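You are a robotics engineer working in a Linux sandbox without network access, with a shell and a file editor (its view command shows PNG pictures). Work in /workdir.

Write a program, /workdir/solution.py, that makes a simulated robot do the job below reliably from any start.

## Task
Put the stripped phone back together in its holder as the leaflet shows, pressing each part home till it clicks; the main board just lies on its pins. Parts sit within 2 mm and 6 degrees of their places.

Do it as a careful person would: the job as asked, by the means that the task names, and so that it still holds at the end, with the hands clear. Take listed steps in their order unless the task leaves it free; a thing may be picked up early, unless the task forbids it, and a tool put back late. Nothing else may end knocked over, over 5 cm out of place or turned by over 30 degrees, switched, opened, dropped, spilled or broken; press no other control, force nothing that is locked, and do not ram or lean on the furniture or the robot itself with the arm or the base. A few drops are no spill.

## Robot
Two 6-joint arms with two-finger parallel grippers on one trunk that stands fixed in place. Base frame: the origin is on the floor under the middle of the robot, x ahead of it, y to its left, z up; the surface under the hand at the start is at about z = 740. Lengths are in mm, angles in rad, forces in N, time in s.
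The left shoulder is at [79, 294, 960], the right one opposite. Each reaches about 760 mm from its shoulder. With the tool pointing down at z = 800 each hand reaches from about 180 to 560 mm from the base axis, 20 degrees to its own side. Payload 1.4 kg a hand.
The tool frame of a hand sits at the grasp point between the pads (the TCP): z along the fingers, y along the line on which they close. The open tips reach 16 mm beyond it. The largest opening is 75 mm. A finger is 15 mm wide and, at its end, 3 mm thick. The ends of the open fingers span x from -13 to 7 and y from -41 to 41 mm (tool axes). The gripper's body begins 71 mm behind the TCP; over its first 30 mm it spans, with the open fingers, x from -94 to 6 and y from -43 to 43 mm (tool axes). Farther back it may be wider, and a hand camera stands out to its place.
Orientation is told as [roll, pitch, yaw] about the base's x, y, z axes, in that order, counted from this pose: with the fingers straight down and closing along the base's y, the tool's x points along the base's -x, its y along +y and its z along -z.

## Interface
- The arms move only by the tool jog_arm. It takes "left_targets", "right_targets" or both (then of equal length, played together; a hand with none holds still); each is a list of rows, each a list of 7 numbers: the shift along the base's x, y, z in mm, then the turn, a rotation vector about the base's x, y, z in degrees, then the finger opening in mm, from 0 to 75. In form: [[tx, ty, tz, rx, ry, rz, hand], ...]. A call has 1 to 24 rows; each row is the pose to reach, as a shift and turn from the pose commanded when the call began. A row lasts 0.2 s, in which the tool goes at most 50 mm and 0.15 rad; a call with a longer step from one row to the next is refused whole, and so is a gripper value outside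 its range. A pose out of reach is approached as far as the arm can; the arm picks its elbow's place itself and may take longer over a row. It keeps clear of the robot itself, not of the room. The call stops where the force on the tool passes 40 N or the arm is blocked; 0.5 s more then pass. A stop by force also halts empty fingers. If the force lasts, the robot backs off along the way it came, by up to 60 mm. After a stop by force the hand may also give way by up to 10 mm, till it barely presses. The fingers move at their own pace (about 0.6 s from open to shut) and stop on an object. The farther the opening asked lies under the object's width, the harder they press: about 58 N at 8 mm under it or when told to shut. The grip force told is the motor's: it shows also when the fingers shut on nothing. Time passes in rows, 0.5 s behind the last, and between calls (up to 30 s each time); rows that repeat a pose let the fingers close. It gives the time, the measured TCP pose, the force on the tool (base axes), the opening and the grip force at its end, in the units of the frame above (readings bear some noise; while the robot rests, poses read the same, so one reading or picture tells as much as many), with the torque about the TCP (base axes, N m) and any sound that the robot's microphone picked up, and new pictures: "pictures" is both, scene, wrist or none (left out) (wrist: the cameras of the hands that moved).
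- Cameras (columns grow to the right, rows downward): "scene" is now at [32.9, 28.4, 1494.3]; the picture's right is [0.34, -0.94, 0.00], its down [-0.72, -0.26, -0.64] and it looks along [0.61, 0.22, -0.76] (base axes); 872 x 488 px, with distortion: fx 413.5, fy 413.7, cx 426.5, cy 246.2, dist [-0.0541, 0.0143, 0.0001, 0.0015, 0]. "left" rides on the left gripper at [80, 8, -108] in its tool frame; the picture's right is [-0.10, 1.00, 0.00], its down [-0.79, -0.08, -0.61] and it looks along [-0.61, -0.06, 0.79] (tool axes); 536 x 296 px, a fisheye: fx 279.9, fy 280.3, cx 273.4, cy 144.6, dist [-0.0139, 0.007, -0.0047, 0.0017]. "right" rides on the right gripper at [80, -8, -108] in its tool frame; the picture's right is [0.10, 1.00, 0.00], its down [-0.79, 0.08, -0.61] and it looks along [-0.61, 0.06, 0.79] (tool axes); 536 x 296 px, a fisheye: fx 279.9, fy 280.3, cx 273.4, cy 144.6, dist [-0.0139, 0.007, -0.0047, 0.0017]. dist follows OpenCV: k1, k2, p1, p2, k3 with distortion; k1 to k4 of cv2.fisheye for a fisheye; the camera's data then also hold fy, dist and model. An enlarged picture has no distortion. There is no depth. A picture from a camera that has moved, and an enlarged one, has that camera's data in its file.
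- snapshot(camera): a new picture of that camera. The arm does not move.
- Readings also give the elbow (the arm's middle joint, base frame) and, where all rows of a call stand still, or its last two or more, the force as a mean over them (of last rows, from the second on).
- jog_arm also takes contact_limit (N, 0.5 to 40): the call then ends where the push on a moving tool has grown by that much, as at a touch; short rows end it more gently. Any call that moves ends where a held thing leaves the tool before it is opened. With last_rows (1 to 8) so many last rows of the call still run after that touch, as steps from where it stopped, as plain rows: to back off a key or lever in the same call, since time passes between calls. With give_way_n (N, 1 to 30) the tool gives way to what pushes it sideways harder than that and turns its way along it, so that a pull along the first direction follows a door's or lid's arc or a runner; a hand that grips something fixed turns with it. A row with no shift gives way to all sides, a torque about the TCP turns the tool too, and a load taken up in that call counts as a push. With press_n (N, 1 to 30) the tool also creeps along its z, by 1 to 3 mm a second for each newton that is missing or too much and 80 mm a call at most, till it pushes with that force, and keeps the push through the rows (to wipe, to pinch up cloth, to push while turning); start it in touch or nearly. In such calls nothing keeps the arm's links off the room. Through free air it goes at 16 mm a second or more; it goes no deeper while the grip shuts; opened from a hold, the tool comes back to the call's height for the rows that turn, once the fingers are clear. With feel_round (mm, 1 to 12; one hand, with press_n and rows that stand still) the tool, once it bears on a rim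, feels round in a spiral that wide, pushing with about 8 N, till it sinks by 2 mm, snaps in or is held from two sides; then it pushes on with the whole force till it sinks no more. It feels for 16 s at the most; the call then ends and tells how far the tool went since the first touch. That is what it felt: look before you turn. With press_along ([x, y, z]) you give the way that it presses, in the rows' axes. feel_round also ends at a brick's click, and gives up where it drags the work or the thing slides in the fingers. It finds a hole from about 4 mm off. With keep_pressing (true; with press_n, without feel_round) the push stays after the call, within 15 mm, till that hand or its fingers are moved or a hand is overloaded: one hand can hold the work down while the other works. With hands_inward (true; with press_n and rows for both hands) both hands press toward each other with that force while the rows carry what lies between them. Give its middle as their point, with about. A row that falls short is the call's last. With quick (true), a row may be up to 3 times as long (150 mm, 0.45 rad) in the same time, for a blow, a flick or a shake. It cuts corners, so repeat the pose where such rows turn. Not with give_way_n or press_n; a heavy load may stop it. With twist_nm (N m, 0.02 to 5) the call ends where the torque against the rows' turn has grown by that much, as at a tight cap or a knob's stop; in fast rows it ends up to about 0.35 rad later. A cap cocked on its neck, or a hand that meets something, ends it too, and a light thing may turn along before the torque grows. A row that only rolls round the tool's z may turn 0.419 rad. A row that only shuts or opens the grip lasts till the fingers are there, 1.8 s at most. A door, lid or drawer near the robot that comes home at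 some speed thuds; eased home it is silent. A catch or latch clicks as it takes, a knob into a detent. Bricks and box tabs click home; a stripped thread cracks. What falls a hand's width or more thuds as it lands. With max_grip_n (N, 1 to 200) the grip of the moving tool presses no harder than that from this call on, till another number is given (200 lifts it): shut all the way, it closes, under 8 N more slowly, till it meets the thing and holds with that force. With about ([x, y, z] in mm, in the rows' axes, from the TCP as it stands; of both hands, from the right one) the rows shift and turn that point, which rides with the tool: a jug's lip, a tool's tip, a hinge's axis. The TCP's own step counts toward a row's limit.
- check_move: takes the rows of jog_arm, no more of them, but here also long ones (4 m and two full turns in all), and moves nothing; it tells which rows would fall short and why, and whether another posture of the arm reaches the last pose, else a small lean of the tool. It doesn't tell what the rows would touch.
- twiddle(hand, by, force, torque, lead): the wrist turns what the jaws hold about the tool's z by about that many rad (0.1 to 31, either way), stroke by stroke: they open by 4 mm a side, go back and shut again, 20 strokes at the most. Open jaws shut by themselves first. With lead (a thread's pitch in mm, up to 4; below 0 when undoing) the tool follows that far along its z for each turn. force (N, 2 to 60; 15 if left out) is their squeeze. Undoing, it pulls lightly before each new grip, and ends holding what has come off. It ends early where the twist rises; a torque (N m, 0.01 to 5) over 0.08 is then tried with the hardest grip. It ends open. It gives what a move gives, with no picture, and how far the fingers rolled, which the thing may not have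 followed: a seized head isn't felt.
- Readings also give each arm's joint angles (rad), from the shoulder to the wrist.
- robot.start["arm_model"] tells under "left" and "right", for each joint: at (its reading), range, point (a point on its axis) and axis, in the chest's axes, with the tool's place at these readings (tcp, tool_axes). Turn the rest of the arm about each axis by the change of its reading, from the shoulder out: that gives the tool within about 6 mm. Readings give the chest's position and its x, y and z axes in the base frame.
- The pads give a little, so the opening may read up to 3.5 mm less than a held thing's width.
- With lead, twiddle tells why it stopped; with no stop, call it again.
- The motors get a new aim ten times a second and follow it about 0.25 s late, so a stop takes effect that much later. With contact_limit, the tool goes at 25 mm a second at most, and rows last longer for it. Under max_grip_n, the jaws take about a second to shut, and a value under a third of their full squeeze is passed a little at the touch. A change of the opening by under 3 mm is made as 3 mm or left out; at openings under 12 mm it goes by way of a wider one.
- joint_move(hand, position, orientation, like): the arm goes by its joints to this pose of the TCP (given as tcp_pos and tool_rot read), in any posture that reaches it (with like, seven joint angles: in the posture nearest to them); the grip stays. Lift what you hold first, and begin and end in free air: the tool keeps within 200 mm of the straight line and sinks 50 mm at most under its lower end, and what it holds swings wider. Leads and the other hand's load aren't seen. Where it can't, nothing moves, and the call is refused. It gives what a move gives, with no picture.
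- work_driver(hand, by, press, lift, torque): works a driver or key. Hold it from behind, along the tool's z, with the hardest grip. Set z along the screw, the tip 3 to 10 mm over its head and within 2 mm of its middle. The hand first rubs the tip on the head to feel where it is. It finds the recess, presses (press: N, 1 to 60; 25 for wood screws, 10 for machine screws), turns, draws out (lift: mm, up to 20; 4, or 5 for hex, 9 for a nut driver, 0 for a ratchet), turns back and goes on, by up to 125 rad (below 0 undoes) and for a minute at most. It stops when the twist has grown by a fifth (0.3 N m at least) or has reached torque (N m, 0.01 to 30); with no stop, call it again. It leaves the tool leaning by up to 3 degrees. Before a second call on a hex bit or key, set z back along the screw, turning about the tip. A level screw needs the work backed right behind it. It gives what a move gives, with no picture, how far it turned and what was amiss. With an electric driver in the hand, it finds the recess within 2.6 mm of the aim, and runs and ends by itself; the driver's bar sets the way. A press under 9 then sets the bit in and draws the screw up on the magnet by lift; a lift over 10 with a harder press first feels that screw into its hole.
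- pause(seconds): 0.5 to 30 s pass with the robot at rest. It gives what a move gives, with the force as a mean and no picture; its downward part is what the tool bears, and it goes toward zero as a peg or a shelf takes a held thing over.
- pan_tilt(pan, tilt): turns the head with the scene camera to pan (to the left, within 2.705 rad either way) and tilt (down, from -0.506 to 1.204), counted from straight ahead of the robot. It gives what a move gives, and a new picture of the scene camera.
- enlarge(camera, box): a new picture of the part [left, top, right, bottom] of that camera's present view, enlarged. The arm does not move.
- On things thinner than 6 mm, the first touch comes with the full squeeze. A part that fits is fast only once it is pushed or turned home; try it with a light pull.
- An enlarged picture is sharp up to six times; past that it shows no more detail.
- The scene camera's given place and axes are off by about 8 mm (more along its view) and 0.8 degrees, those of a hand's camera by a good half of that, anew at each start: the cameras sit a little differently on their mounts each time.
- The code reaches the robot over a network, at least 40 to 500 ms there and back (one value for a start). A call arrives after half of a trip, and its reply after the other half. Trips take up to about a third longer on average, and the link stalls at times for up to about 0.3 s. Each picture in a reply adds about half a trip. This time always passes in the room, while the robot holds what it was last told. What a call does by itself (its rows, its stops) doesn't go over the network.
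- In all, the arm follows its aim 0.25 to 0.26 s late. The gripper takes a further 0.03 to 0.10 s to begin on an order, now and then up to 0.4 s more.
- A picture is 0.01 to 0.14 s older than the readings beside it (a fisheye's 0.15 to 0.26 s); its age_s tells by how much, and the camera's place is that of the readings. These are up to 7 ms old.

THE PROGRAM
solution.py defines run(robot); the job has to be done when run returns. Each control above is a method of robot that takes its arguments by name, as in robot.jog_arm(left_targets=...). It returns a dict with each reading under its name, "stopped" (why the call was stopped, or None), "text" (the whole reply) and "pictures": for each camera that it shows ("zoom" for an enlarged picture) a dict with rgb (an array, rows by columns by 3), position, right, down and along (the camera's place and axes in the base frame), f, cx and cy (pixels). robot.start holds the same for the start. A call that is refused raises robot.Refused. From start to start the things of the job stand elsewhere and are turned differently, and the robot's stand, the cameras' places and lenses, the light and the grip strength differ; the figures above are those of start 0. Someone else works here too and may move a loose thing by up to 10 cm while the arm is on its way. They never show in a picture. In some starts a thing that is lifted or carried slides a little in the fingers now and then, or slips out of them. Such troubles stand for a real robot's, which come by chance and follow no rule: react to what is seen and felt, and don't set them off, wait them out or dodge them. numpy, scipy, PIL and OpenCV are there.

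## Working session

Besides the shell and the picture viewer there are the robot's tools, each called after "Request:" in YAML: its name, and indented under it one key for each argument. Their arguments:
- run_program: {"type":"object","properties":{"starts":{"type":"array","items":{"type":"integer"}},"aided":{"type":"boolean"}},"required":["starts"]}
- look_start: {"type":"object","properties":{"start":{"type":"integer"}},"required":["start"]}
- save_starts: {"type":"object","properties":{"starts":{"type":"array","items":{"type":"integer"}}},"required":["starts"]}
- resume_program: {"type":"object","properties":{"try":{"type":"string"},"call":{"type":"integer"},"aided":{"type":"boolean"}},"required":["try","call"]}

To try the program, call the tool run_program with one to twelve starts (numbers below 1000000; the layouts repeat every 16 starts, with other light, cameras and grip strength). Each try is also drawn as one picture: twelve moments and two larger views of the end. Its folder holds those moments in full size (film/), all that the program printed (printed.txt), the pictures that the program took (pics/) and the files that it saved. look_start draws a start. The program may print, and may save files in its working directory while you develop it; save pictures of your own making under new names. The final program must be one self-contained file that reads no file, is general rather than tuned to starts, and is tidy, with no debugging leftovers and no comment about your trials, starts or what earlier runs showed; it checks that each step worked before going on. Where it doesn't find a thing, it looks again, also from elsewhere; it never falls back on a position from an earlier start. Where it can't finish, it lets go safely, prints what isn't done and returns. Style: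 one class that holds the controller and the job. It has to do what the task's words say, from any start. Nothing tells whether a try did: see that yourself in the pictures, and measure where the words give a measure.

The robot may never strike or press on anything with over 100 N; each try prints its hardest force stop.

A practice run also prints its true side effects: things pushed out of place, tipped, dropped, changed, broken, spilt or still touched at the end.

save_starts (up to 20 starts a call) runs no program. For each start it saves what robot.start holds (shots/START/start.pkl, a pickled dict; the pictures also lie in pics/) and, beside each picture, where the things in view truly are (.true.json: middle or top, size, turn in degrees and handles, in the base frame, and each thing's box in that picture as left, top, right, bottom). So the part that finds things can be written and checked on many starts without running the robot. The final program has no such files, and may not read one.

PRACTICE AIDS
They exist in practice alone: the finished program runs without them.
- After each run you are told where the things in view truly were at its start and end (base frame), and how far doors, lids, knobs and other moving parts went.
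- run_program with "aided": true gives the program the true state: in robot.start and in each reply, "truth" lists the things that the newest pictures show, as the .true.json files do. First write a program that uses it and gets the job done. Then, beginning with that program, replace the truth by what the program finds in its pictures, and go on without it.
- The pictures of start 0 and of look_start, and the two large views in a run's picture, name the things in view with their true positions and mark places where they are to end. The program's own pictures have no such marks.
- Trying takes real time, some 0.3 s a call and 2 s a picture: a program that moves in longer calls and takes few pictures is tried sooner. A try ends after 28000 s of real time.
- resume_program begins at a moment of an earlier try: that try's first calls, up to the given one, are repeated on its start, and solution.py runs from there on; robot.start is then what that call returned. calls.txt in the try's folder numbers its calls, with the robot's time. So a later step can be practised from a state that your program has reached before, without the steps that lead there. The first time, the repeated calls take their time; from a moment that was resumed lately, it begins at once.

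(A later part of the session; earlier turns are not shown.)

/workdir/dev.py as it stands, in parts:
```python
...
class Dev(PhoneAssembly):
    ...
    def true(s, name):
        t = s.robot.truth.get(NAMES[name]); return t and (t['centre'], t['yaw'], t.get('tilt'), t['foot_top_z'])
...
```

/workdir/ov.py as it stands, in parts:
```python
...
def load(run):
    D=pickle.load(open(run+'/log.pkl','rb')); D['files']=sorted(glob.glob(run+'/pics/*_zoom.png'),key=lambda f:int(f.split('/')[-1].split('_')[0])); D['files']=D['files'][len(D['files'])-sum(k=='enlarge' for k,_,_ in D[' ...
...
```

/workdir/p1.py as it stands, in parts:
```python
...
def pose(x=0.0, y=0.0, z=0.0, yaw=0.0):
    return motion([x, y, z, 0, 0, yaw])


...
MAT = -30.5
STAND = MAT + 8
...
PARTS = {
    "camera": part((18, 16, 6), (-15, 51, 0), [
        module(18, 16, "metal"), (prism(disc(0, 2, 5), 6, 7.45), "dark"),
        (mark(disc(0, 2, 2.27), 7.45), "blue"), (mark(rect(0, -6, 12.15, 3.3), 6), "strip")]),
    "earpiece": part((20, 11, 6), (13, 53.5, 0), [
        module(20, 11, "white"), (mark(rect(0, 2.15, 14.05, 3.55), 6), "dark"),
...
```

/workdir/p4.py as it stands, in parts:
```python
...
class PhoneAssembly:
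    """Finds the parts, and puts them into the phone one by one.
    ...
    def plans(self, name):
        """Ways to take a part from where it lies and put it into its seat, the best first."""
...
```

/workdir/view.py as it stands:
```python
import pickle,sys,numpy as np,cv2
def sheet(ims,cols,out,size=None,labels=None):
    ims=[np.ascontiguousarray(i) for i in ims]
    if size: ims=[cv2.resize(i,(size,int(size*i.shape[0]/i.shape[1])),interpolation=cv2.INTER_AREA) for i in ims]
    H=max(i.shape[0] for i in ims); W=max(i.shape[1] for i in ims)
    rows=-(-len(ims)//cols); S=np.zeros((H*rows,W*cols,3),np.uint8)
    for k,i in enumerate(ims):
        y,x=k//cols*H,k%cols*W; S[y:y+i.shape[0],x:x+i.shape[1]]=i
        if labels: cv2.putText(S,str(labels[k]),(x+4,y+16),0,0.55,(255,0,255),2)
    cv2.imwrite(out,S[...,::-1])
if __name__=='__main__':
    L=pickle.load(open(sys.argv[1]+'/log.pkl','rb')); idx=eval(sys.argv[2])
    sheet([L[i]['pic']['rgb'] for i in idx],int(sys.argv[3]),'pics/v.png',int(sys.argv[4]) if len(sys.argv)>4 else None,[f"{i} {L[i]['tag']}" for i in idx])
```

View /workdir/pics/v.png

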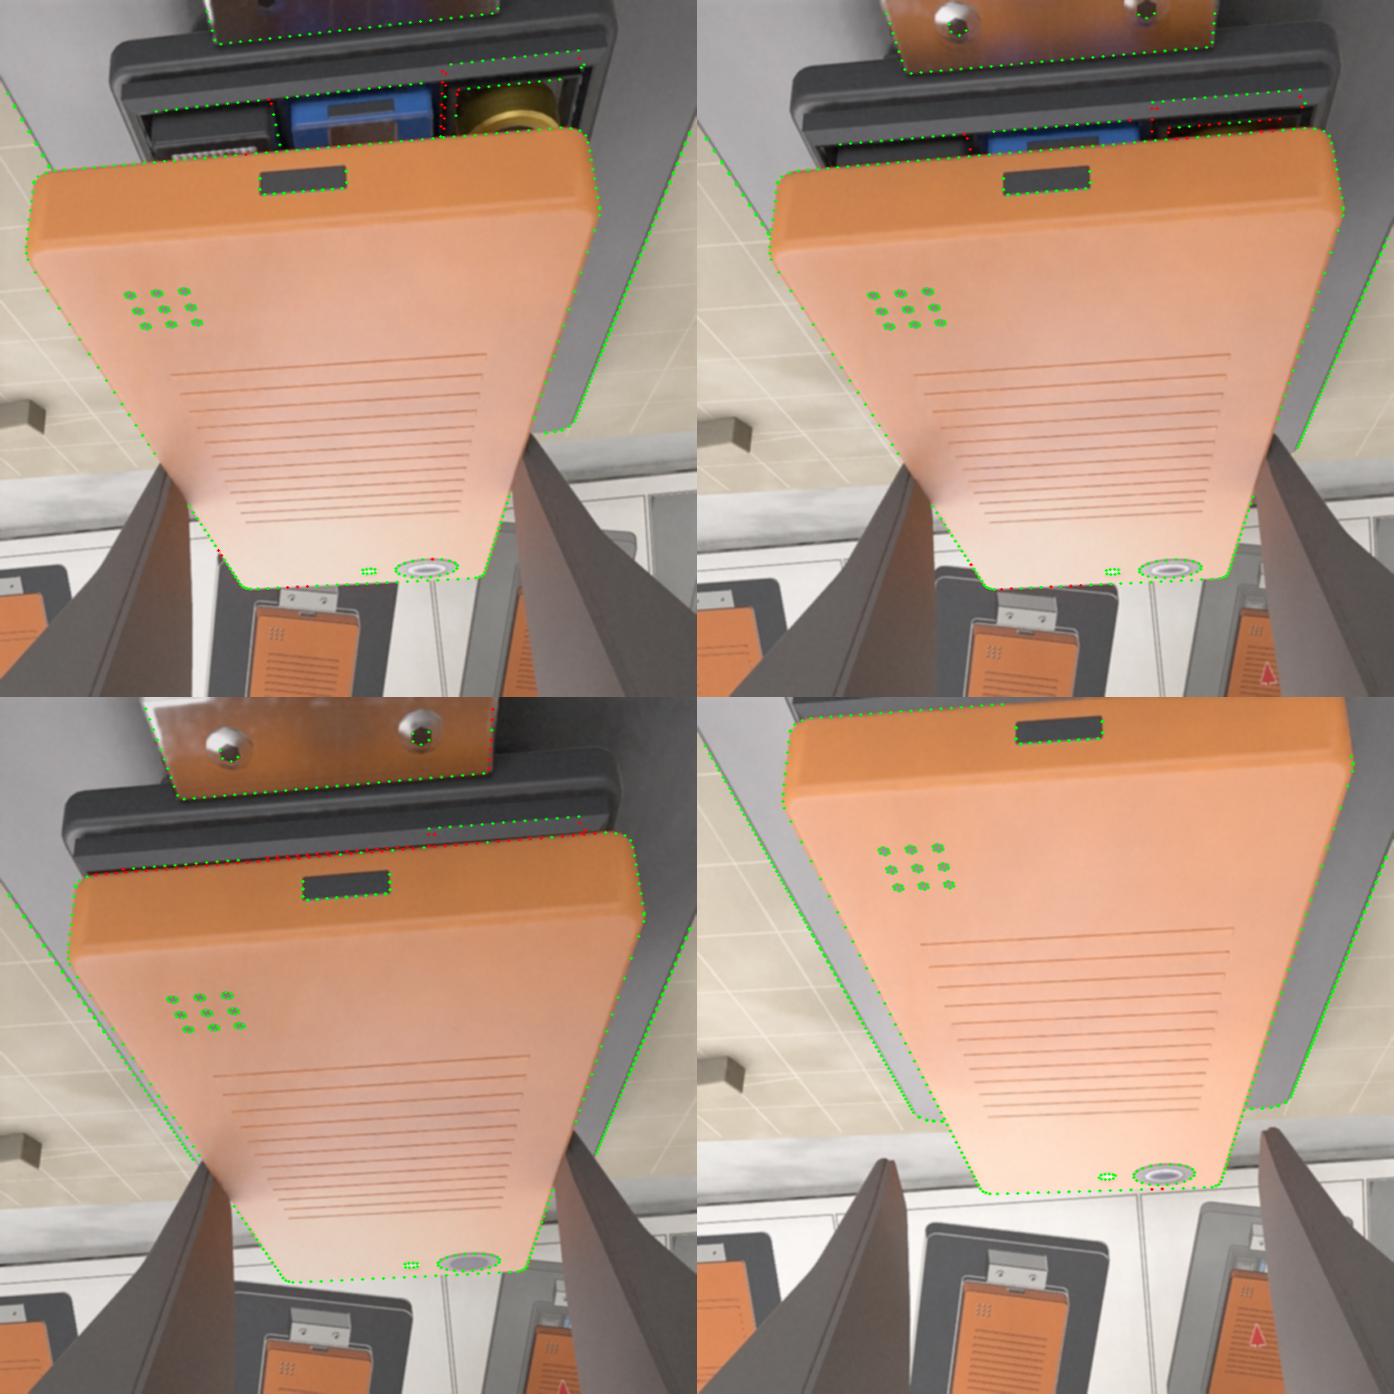

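```bash
cd /workdir && cat t5.py; ls shots shots/0 shots/0/pics; python3 - <<'E'
import json,glob,pickle
for s in range(16):
    T=json.load(open(glob.glob(f'shots/{s}/pics/*scene*.true.json')[0]))
    T=T if isinstance(T,list) else T.get('things',T)
    print(s,[(t['name'][:10],t.get('centre') or t.get('middle'),t.get('yaw'),t['size']) for t in T if t['name'] in ('back cover','beige job board')])
st=pickle.load(open('shots/0/start.pkl','rb')); print(st['arm_model']['left']['range'])
E
ls pics | head -50
```

```text
import sys,pickle,time
exec(open('p1.py').read()+open('p2.py').read()+open('p3.py').read()+open('p4.py').read())
np.set_printoptions(precision=2,suppress=True,linewidth=200)
c=pickle.loads(pickle.load(open('runs/016_start0/log.pkl','rb'))['cks'][238]); job=PhoneAssembly.__new__(PhoneAssembly); job.__dict__.update(c)
print(job.arms[0].range.T, [(a.friction*1e3).round() for a in job.arms])
for name in ['main board','shield','battery','back cover']:
    P=job.plans(name)
    for p in P[:12]: print(name,p.arm.name,round(np.degrees(p.turn)),round(np.degrees(p.lean)),'cost %.2f room %.2f clear %.2f'%(p.cost,p.room,p.clear),job.angles_for(p.arm,PARTS[name].seat@p.grasp),job.angles_for(p.arm,p.start@p.grasp))
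    job.places[name]=PARTS[name].seat
shots:
0
1
10
11
12
13
14
15
2
3
4
5
6
7
8
9

shots/0:
pics
start.pkl

shots/0/pics:
000_left.json
000_left.png
000_left.true.json
000_right.json
000_right.png
000_right.true.json
000_scene.json
000_scene.png
000_scene.true.json
0 [('back cover', [578.0, 165.0, 751.0], -90.0, [58.0, 128.0, 10.0]), ('beige job ', [530.0, -25.0, 748.0], -90.0, [520.0, 240.0, 17.0])]
1 [('back cover', [578.0, 165.0, 751.0], -90.0, [58.0, 128.0, 10.0]), ('beige job ', [530.0, -25.0, 748.0], -90.0, [520.0, 240.0, 17.0])]
2 [('back cover', [578.0, 165.0, 751.0], -90.0, [58.0, 128.0, 10.0]), ('beige job ', [530.0, -25.0, 748.0], -90.0, [520.0, 240.0, 17.0])]
3 [('back cover', [578.0, 165.0, 751.0], -90.0, [58.0, 128.0, 10.0]), ('beige job ', [530.0, -25.0, 748.0], -90.0, [520.0, 240.0, 17.0])]
4 [('back cover', [578.0, 165.0, 751.0], -90.0, [58.0, 128.0, 10.0]), ('beige job ', [530.0, -25.0, 748.0], -90.0, [520.0, 240.0, 17.0])]
5 [('back cover', [578.0, 165.0, 751.0], -90.0, [58.0, 128.0, 10.0]), ('beige job ', [530.0, -25.0, 748.0], -90.0, [520.0, 240.0, 17.0])]
6 [('back cover', [578.0, 165.0, 751.0], -90.0, [58.0, 128.0, 10.0]), ('beige job ', [530.0, -25.0, 748.0], -90.0, [520.0, 240.0, 17.0])]
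7 [('back cover', [578.0, 165.0, 751.0], -90.0, [58.0, 128.0, 10.0]), ('beige job ', [530.0, -25.0, 748.0], -90.0, [520.0, 240.0, 17.0])]
8 [('back cover', [566.0, 185.0, 751.0], 12.0, [58.0, 128.0, 10.0]), ('beige job ', [530.0, -25.0, 748.0], -90.0, [520.0, 240.0, 17.0])]
9 [('back cover', [578.0, 165.0, 751.0], -90.0, [58.0, 128.0, 10.0]), ('beige job ', [530.0, -25.0, 748.0], -90.0, [520.0, 240.0, 17.0])]
10 [('back cover', [583.0, 187.0, 751.0], -56.0, [58.0, 128.0, 10.0]), ('beige job ', [530.0, -25.0, 748.0], -90.0, [520.0, 240.0, 17.0])]
11 [('back cover', [578.0, 165.0, 751.0], -90.0, [58.0, 128.0, 10.0]), ('beige job ', [530.0, -25.0, 748.0], -90.0, [520.0, 240.0, 17.0])]
12 [('back cover', [578.0, 165.0, 751.0], -90.0, [58.0, 128.0, 10.0]), ('beige job ', [530.0, -25.0, 748.0], -90.0, [520.0, 240.0, 17.0])]
13 [('back cover', [572.0, 181.0, 751.0], 83.0, [58.0, 128.0, 10.0]), ('beige job ', [530.0, -25.0, 748.0], -90.0, [520.0, 240.0, 17.0])]
14 [('back cover', [547.0, 130.0, 751.0], -13.0, [58.0, 128.0, 10.0]), ('beige job ', [530.0, -75.0, 748.0], -90.0, [520.0, 240.0, 17.0])]
15 [('back cover', [560.0, 176.0, 751.0], -90.0, [58.0, 128.0, 10.0]), ('beige job ', [530.0, -25.0, 748.0], -90.0, [520.0, 240.0, 17.0])]
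[[-2.58309, 3.01942], [-1.53589, 2.05949], [0.0, 0.0], [0.03491, 3.05433], [-1.53589, 1.53589], [0.03491, 3.10669], [-2.05949, 2.05949]]
m0.png
m1.png
m2.png
m3.png
v.png
v1.png
v2.png
v3.png
```

```bash
cd /workdir && cat > t5.py <<'E'
import sys,pickle,time,json,glob
exec(open('p1.py').read()+open('p2.py').read()+open('p3.py').read()+open('p4.py').read())
np.set_printoptions(precision=2,suppress=True,linewidth=200)
NAMES = {'camera': 'camera unit', 'earpiece': 'earpiece unit', 'charging port': 'charging port unit', 'motor': 'vibration motor',
         'loudspeaker': 'loudspeaker unit','main board': 'main board', 'shield': 'processor shield',  'battery': 'slim battery', 'back cover': 'back cover'}
def jobfor(s):
    st=pickle.load(open(f'shots/{s}/start.pkl','rb')); job=PhoneAssembly(Record(start=st))
    T={t['name']:t for t in json.load(open(f'shots/{s}/pics/000_scene.true.json'))}
    f=T['clamped phone frame']; job.state[:4]=*f['centre'][:2],776.5,np.radians(f['yaw'])
    for n,k in NAMES.items():
        t=T.get(k)
        if t is None: t=dict(json.load(open('shots/0/pics/000_scene.true.json'))[0]); t=[x for x in json.load(open('shots/0/pics/000_scene.true.json')) if x['name']==k][0]; t['centre'][1]+=f['centre'][1]+25
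        job.places[n]=inv(pose(*job.state[:4]))@pose(*t['centre'][:2],776.5+(MAT if n=='back cover' else STAND),np.radians(t['yaw']))
    return job,st
if __name__=='__main__':
  for s in eval(sys.argv[1]):
    job,st=jobfor(s); print('start',s,st['chest position'],st['chest axes'][0])
    for name in NAMES:
        if len(sys.argv)<3 or name in sys.argv[2]:
            t=time.time(); P=job.plans(name); print(' ',name,'%.1fs'%(time.time()-t),*['| %s t%d l%d c%.2f r%.2f cl%.1f'%(p.arm.name[0],round(np.degrees(p.turn)),round(np.degrees(p.lean)),p.cost,p.room,p.clear) for p in P[:4]])
        job.places[name]=PARTS[name].seat
E
python3 t5.py "[0,14]"; python3 t5.py "[8,10,13,15]" "back cover"
```

```text
Traceback (most recent call last):
  File "/workdir/t5.py", line 17, in <module>
    job,st=jobfor(s); print('start',s,st['chest position'],st['chest axes'][0])
           ~~~~~~^^^
  File "/workdir/t5.py", line 8, in jobfor
    T={t['name']:t for t in json.load(open(f'shots/{s}/pics/000_scene.true.json'))}
       ~^^^^^^^^
TypeError: string indices must be integers, not 'str'
Traceback (most recent call last):
  File "/workdir/t5.py", line 17, in <module>
    job,st=jobfor(s); print('start',s,st['chest position'],st['chest axes'][0])
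           ~~~~~~^^^
  File "/workdir/t5.py", line 8, in jobfor
    T={t['name']:t for t in json.load(open(f'shots/{s}/pics/000_scene.true.json'))}
       ~^^^^^^^^
TypeError: string indices must be integers, not 'str'
```

```bash
cd /workdir && ls runs/002_start0/pics | head -40; ls runs/004_start0/pics | head -30
```

```text
000_left.json
000_left.png
000_right.json
000_right.png
000_scene.json
000_scene.png
001_zoom.json
001_zoom.png
002_zoom.json
002_zoom.png
003_zoom.json
003_zoom.png
004_zoom.json
004_zoom.png
005_zoom.json
005_zoom.png
006_zoom.json
006_zoom.png
007_zoom.json
007_zoom.png
008_zoom.json
008_zoom.png
009_zoom.json
009_zoom.png
000_left.json
000_left.png
000_right.json
000_right.png
000_scene.json
000_scene.png
007_right.json
007_right.png
008_zoom.json
008_zoom.png
009_scene.json
009_scene.png
010_scene.json
010_scene.png
011_zoom.json
011_zoom.png
075_right.json
075_right.png
076_zoom.json
076_zoom.png
077_zoom.json
077_zoom.png
```

```bash
cd /workdir && sed -i "s/json.load(open(f'shots\/{s}\/pics\/000_scene.true.json'))}/json.load(open(f'shots\/{s}\/pics\/000_scene.true.json'))['things']}/; s/t=dict(json.load(open('shots\/0\/pics\/000_scene.true.json'))\[0\]); //; s/for x in json.load(open('shots\/0\/pics\/000_scene.true.json')) if/for x in json.load(open('shots\/0\/pics\/000_scene.true.json'))['things'] if/" t5.py; python3 t5.py "[0,14]"; python3 t5.py "[8,10,13,15]" "back cover"; python3 -c "
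from view import *
import glob
sheet([cv2.imread(f)[...,::-1] for f in sorted(glob.glob('runs/002_start0/pics/*_zoom.png'))[:6]],2,'pics/v.png')"
```

```text
start 0 [0.0, 0.0, 960.0] [1.0, 0.0004, 0.0]
  camera 3.7s | l t0 l34 c0.89 r0.14 cl1.4 | l t0 l38 c0.99 r0.20 cl1.4 | l t0 l42 c1.10 r0.25 cl1.4
  earpiece 2.8s | r t0 l30 c0.79 r0.18 cl1.4 | r t0 l34 c0.89 r0.24 cl1.4 | r t0 l38 c0.99 r0.28 cl1.4 | r t0 l42 c1.10 r0.32 cl1.4
  charging port 2.7s | r t0 l6 c0.16 r0.15 cl1.4 | r t0 l10 c0.26 r0.19 cl1.4 | r t90 l10 c0.26 r0.19 cl1.4 | r t0 l14 c0.37 r0.19 cl1.4
  motor 7.4s | l t270 l10 c0.36 r0.12 cl1.4 | l t270 l10 c0.36 r0.12 cl1.4 | l t270 l10 c0.36 r0.12 cl1.4 | l t270 l10 c0.36 r0.12 cl1.4
  loudspeaker 1.8s | r t270 l-34 c-0.30 r0.14 cl1.1 | r t270 l-30 c-0.26 r0.14 cl1.1 | r t270 l-26 c-0.18 r0.13 cl1.1 | r t270 l-22 c-0.02 r0.12 cl1.2
  main board 2.4s | l t0 l34 c0.89 r0.18 cl0.9 | l t0 l38 c0.99 r0.23 cl0.9 | r t0 l38 c0.99 r0.17 cl0.9 | l t0 l30 c1.08 r0.11 cl0.9
  shield 2.3s | r t0 l30 c0.83 r0.13 cl0.3 | l t0 l34 c0.93 r0.18 cl0.3 | r t0 l34 c0.93 r0.21 cl0.3 | l t0 l38 c0.99 r0.23 cl0.4
  battery 1.9s | r t0 l14 c0.40 r0.13 cl1.2 | r t270 l-30 c0.46 r0.12 cl-0.3 | r t0 l18 c0.47 r0.20 cl1.2 | r t270 l-34 c0.51 r0.13 cl-0.4
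  back cover 1.3s | l t0 l26 c0.68 r0.16 cl4.5 | l t0 l30 c0.79 r0.21 cl4.5 | l t0 l34 c0.89 r0.26 cl4.5 | l t0 l38 c0.99 r0.30 cl4.5
start 14 [-0.0, -0.2, 960.0] [1.0, 0.0004, 0.0]
  camera 3.7s | l t0 l42 c1.19 r0.12 cl1.4 | r t90 l42 c3.60 r0.10 cl-1.8
  earpiece 2.2s | r t0 l22 c0.58 r0.14 cl1.4 | r t0 l26 c0.68 r0.21 cl1.4 | r t0 l30 c0.79 r0.26 cl1.4 | r t0 l34 c0.89 r0.31 cl1.4
  charging port 2.1s | r t0 l2 c0.05 r0.19 cl1.4 | r t0 l6 c0.16 r0.23 cl1.4 | r t90 l6 c0.16 r0.18 cl1.4 | r t0 l-2 c0.21 r0.11 cl1.4
  motor 12.0s | r t270 l-34 c-0.30 r0.18 cl1.1 | r t270 l-30 c-0.26 r0.17 cl1.1 | r t270 l-26 c-0.23 r0.16 cl1.1 | r t270 l-22 c-0.19 r0.15 cl1.2
  loudspeaker 2.0s | r t270 l-34 c-0.30 r0.25 cl1.1 | r t270 l-30 c-0.26 r0.26 cl1.1 | r t270 l-26 c-0.23 r0.25 cl1.1 | r t270 l-22 c-0.19 r0.23 cl1.2
  main board 2.1s | r t0 l26 c0.68 r0.16 cl0.9 | r t0 l30 c0.79 r0.22 cl0.9 | r t0 l34 c0.89 r0.26 cl0.9 | r t90 l34 c0.89 r0.16 cl0.6
  shield 3.0s | r t0 l30 c0.80 r0.25 cl0.3 | r t0 l34 c0.93 r0.30 cl0.3 | r t0 l38 c0.99 r0.34 cl0.4 | r t0 l26 c1.02 r0.19 cl-0.0
  battery 2.4s | r t0 l10 c0.26 r0.17 cl1.2 | r t270 l-6 c0.36 r0.14 cl-0.1 | r t270 l-10 c0.37 r0.16 cl-0.2 | r t0 l14 c0.37 r0.23 cl1.2
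  back cover 1.0s
start 8 [0.0, -0.2, 959.9] [1.0, 0.0004, 0.0]
  back cover 0.9s
start 10 [0.0, 0.2, 960.1] [1.0, 0.0, 0.0]
  back cover 0.9s | l t0 l26 c0.68 r0.16 cl4.5 | l t0 l30 c0.79 r0.21 cl4.5 | l t0 l34 c0.89 r0.26 cl4.5 | l t0 l38 c0.99 r0.30 cl4.5
start 13 [-0.2, 0.1, 960.0] [1.0, 0.0004, 0.0]
  back cover 0.9s
start 15 [-0.1, 0.0, 960.0] [1.0, 0.0, 0.0]
  back cover 1.2s | l t0 l26 c0.68 r0.16 cl4.5 | l t0 l30 c0.79 r0.21 cl4.5 | l t0 l34 c0.89 r0.26 cl4.5 | l t0 l38 c0.99 r0.30 cl4.5
```

View /workdir/pics/v.png

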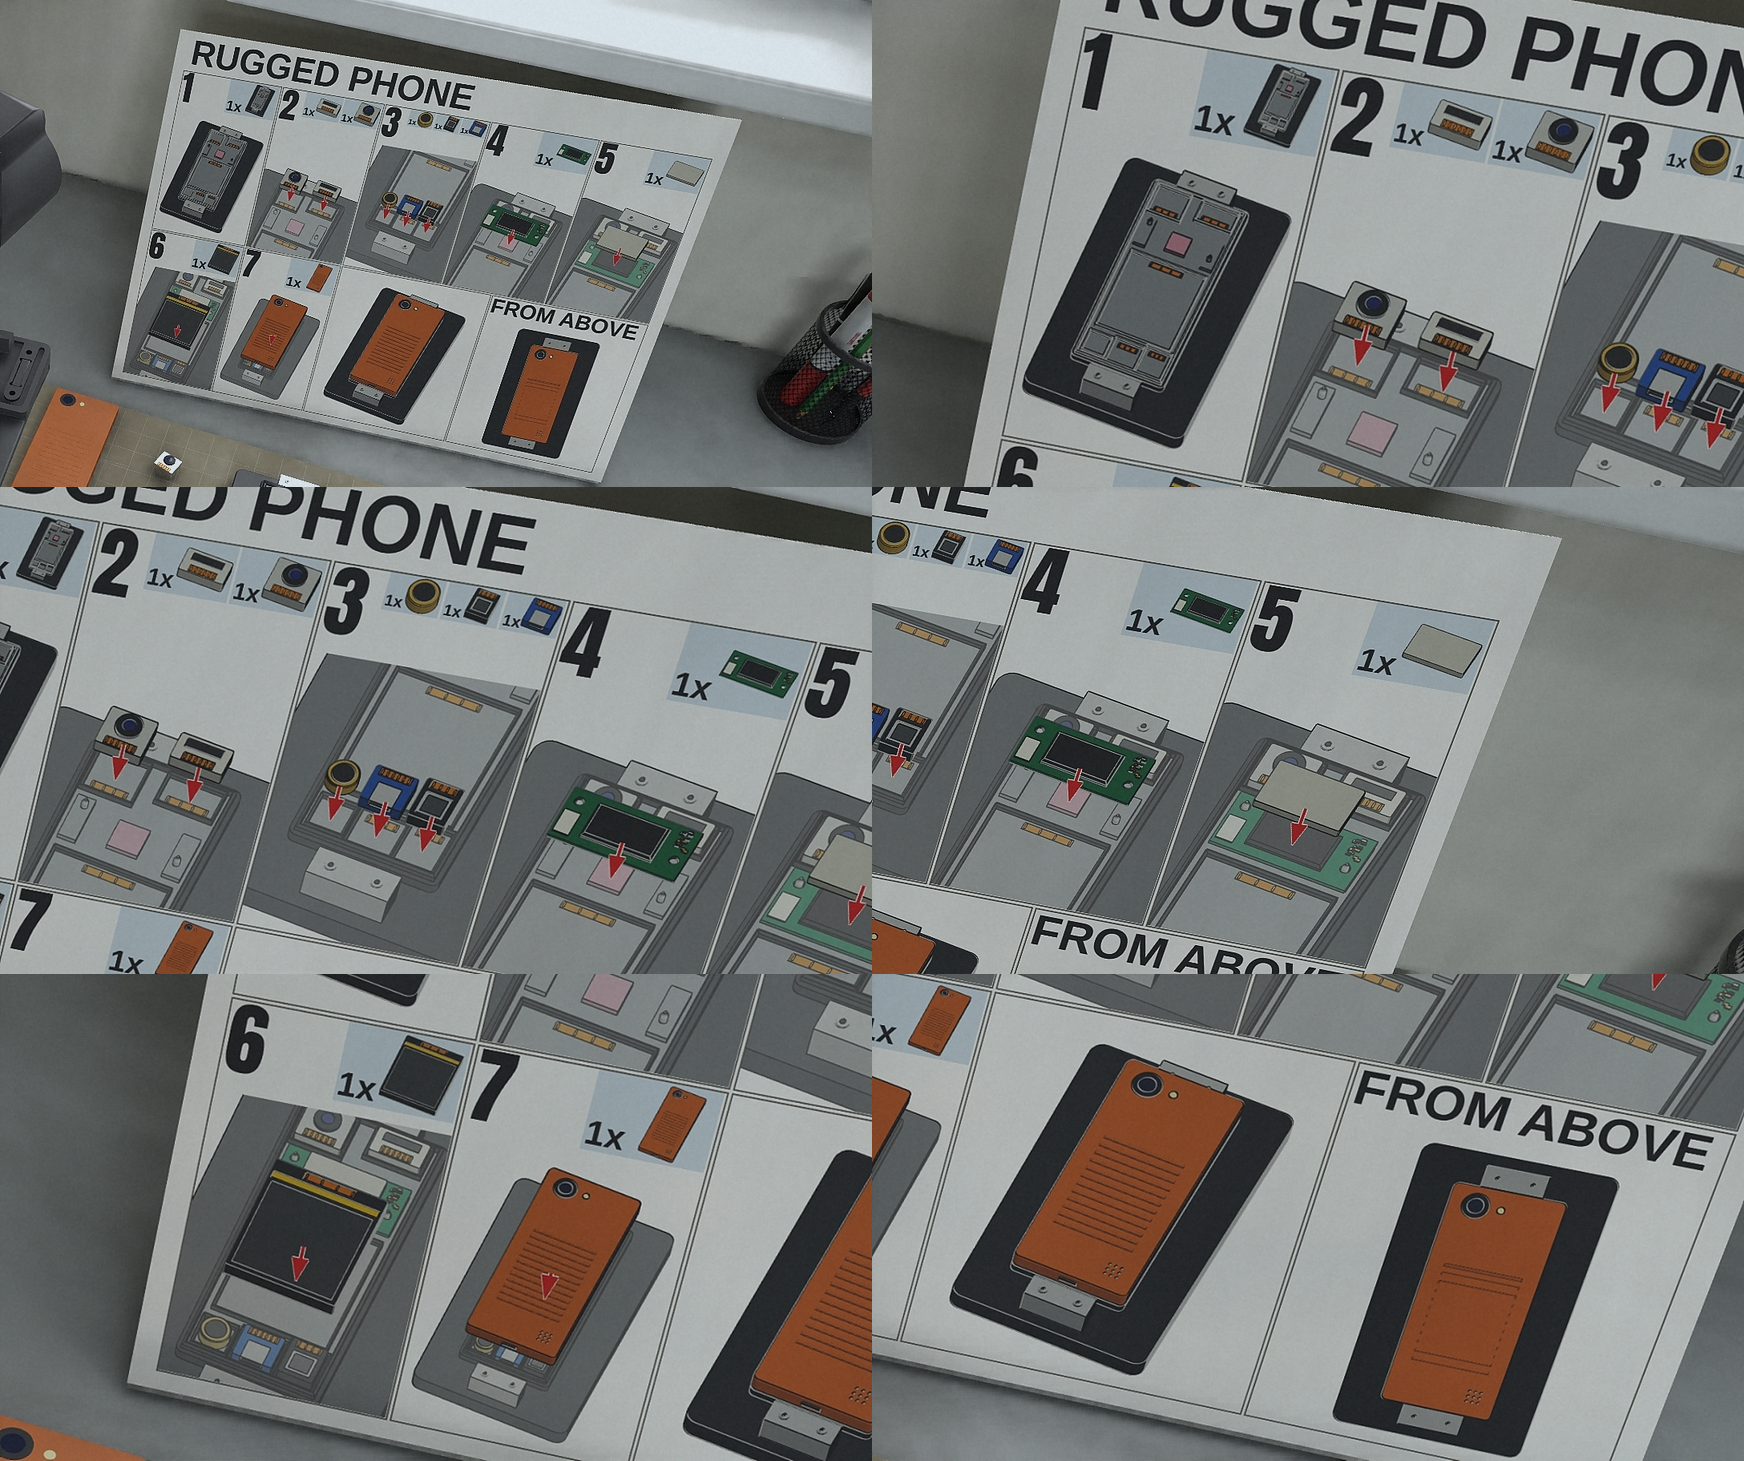

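```bash
cd /workdir && python3 - <<'E'
import pickle
D=pickle.load(open('runs/018_start0/log.pkl','rb'))
seen=set()
for k,kw,r in D['log']:
    if k not in seen or r.get('stopped'): seen.add(k); print(k,[a for a in r if a!='truth']); print(r['text'][:1500]); print()
D=pickle.load(open('runs/020_start0/log.pkl','rb'))
for k,kw,r in D['log']:
    if 'max_grip_n' in kw and kw['max_grip_n']<100: print(kw['max_grip_n'],len(kw['right_targets']),r['time'],r['right_opening'],r['right_gripper_force'])
    elif k=='jog_arm': t=r['time']
import numpy as np
print([ (k,round(r['time'],1),round(t,1)) for (k,kw,r),t in zip(D['log'],D['real'])][:40])
E
grep -n "slow\|=====" runs/020_start0/printed.txt | cut -c1-150
```

```text
jog_arm ['stopped', 'text', 'time', 'left_tcp_pos', 'left_tool_rot', 'left_contact_force', 'left_torque', 'left_opening', 'left_gripper_force', 'left_joint angles', 'left_elbow', 'right_tcp_pos', 'right_tool_rot', 'right_contact_force', 'right_torque', 'right_opening', 'right_gripper_force', 'right_joint angles', 'right_elbow', "right joints allow a turn about the tool's z of", 'chest position', 'chest axes', 'head pan, tilt']
time: 358.3
left_tcp_pos: [299.5, 385.8, 973.6]
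left_tool_rot: [0.011, -0.053, 0.002]
left_contact_force: [-1.0, 0.4, 0.3]
left_torque: [-0.05, -0.04, 0.01]
left_opening: 3.8
left_gripper_force: 0.1
left_joint angles: [-0.297, 0.044, 0.0, 1.799, 1.248, 1.566, -0.295]
left_elbow: [90.0, 308.9, 1224.1]
right_tcp_pos: [299.9, -385.4, 975.5]
right_tool_rot: [-0.01, -0.054, -0.007]
right_contact_force: [0.2, -0.2, 1.4]
right_torque: [0.07, -0.01, -0.08]
right_opening: 4.6
right_gripper_force: 0.2
right_joint angles: [-0.295, 0.042, 0.0, 1.792, 1.251, 1.566, -0.29]
right_elbow: [90.1, -309.1, 1224.0]
right joints allow a turn about the tool's z of: [2.443, -1.745]
chest position: [0.0, 0.0, 960.0]
chest axes: [[1.0, 0.0, 0.0], [0.0, 1.0, 0.0], [0.0, 0.0, 1.0]]
head pan, tilt: [0.0, 0.972]

enlarge ['stopped', 'text', '4.50 times; it has an f, cx and cy of its own']
4.50 times; it has an f, cx and cy of its own

jog_arm ['stopped', 'text', 'time', 'left_tcp_pos', 'left_tool_rot', 'left_contact_force', 'left_mean force', 'left_torque', 'left_opening', 'left_gripper_force', 'left_joint angles', 'left_elbow', 'right_tcp_pos', 'right_tool_rot', 'right_contact_force', 'right_mean force', 'right_torque', 'right_opening', 'right_gripper_force', 'right_joint angles', 'right_elbow', "left joints allow a turn about the tool's z of", 'chest position', 'chest axes', 'head pan, tilt', 'stops so far', 'stopped in row 4 (left hand)']
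time: 564.4
left_tcp_pos: [532.7, -22.2, 803.1]
left_tool_rot: [0.014, -0.518, -0.087]
left_contact_force: [2.7, -2.2, 4.6]
left_mean force: [-5.98, 3.85, 26.81]
left_torque: [0.05, 0.0, 0.02]
left_opening: 12.4
left_gripper_force: 0.1
left_joint angles: [0.642, 1.098, 0.0, 0.888, 0.71, 1.847, 0.497]
left_elbow: [264.1, 147.0, 1079.9]
right_tcp_pos: [297.6, -385.8, 974.4]
right_tool_rot: [-0.012, -0.051, -0.005]
right_contact_force: [0.8, 0.3, -0.8]
right_mean force: [0.09, 0.66, 0.2]
right_torque: [-0.03, -0.02, 0.0]
right_opening: 12.0
right_gripper_force: 0.0
right_joint angles: [-0.298, 0.037, 0.0, 1.803, 1.25, 1.567, -0.291]
right_elbow: [88.9, -309.0, 1223.8]
left joints allow a turn about the tool's z of: [2.618, -1.571]
chest position: [-0.2, 0.0, 960.0]
chest axes: [[1.0, 0.0, 0.0002], [0.0, 1.0, 0.0], [-0.0002, 0.0, 1.0]]
head pan, tilt: [0.0, 0.972]
stops so far: 1
stopped in row 4 (left hand): the arm was blocked (hand on something outside); the commanded pose is now the measured one

7 8 461.5 29.6 9.3
22 4 463.2 29.4 17.6
7 8 507.8 29.6 6.9
22 4 509.2 29.4 21.0
7 8 563.4 29.6 9.1
22 4 564.7 29.4 17.4
5:[285 423s] ===== 4.20 direct ([535.0, 80.0, 758.0] -57.00 5 [754.0, 761.0]) 29.40
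10:[300 442s] ===== 2.80 two ([534.0, 81.0, 759.0] -57.00 9 [755.0, 763.0]) 29.20
14:[314 462s] slow 29.60 9.30
16:[317 464s] ===== 2.80 slow ([534.0, 81.0, 757.0] -57.00 0 [755.0, 759.0]) 29.40
21:[334 485s] ===== 4.20 two ([534.0, 81.0, 757.0] -58.00 2 [754.0, 759.0]) 29.40
25:[351 508s] slow 29.60 6.90
27:[354 510s] ===== 4.20 slow ([534.0, 81.0, 757.0] -57.00 0 [755.0, 759.0]) 29.40
32:[365 524s] ===== 4.20 direct ([535.0, 80.0, 759.0] -57.00 13 [754.0, 764.0]) 29.00
37:[381 544s] ===== 4.20 two ([534.0, 81.0, 759.0] -56.00 9 [754.0, 763.0]) 29.20
41:[395 563s] slow 29.60 9.10
43:[398 566s] ===== 4.20 slow ([533.0, 81.0, 756.0] -55.00 0 [754.0, 758.0]) 29.40Traceback (most recent call last):
  File "<stdin>", line 11, in <module>
KeyError: 'time'
```

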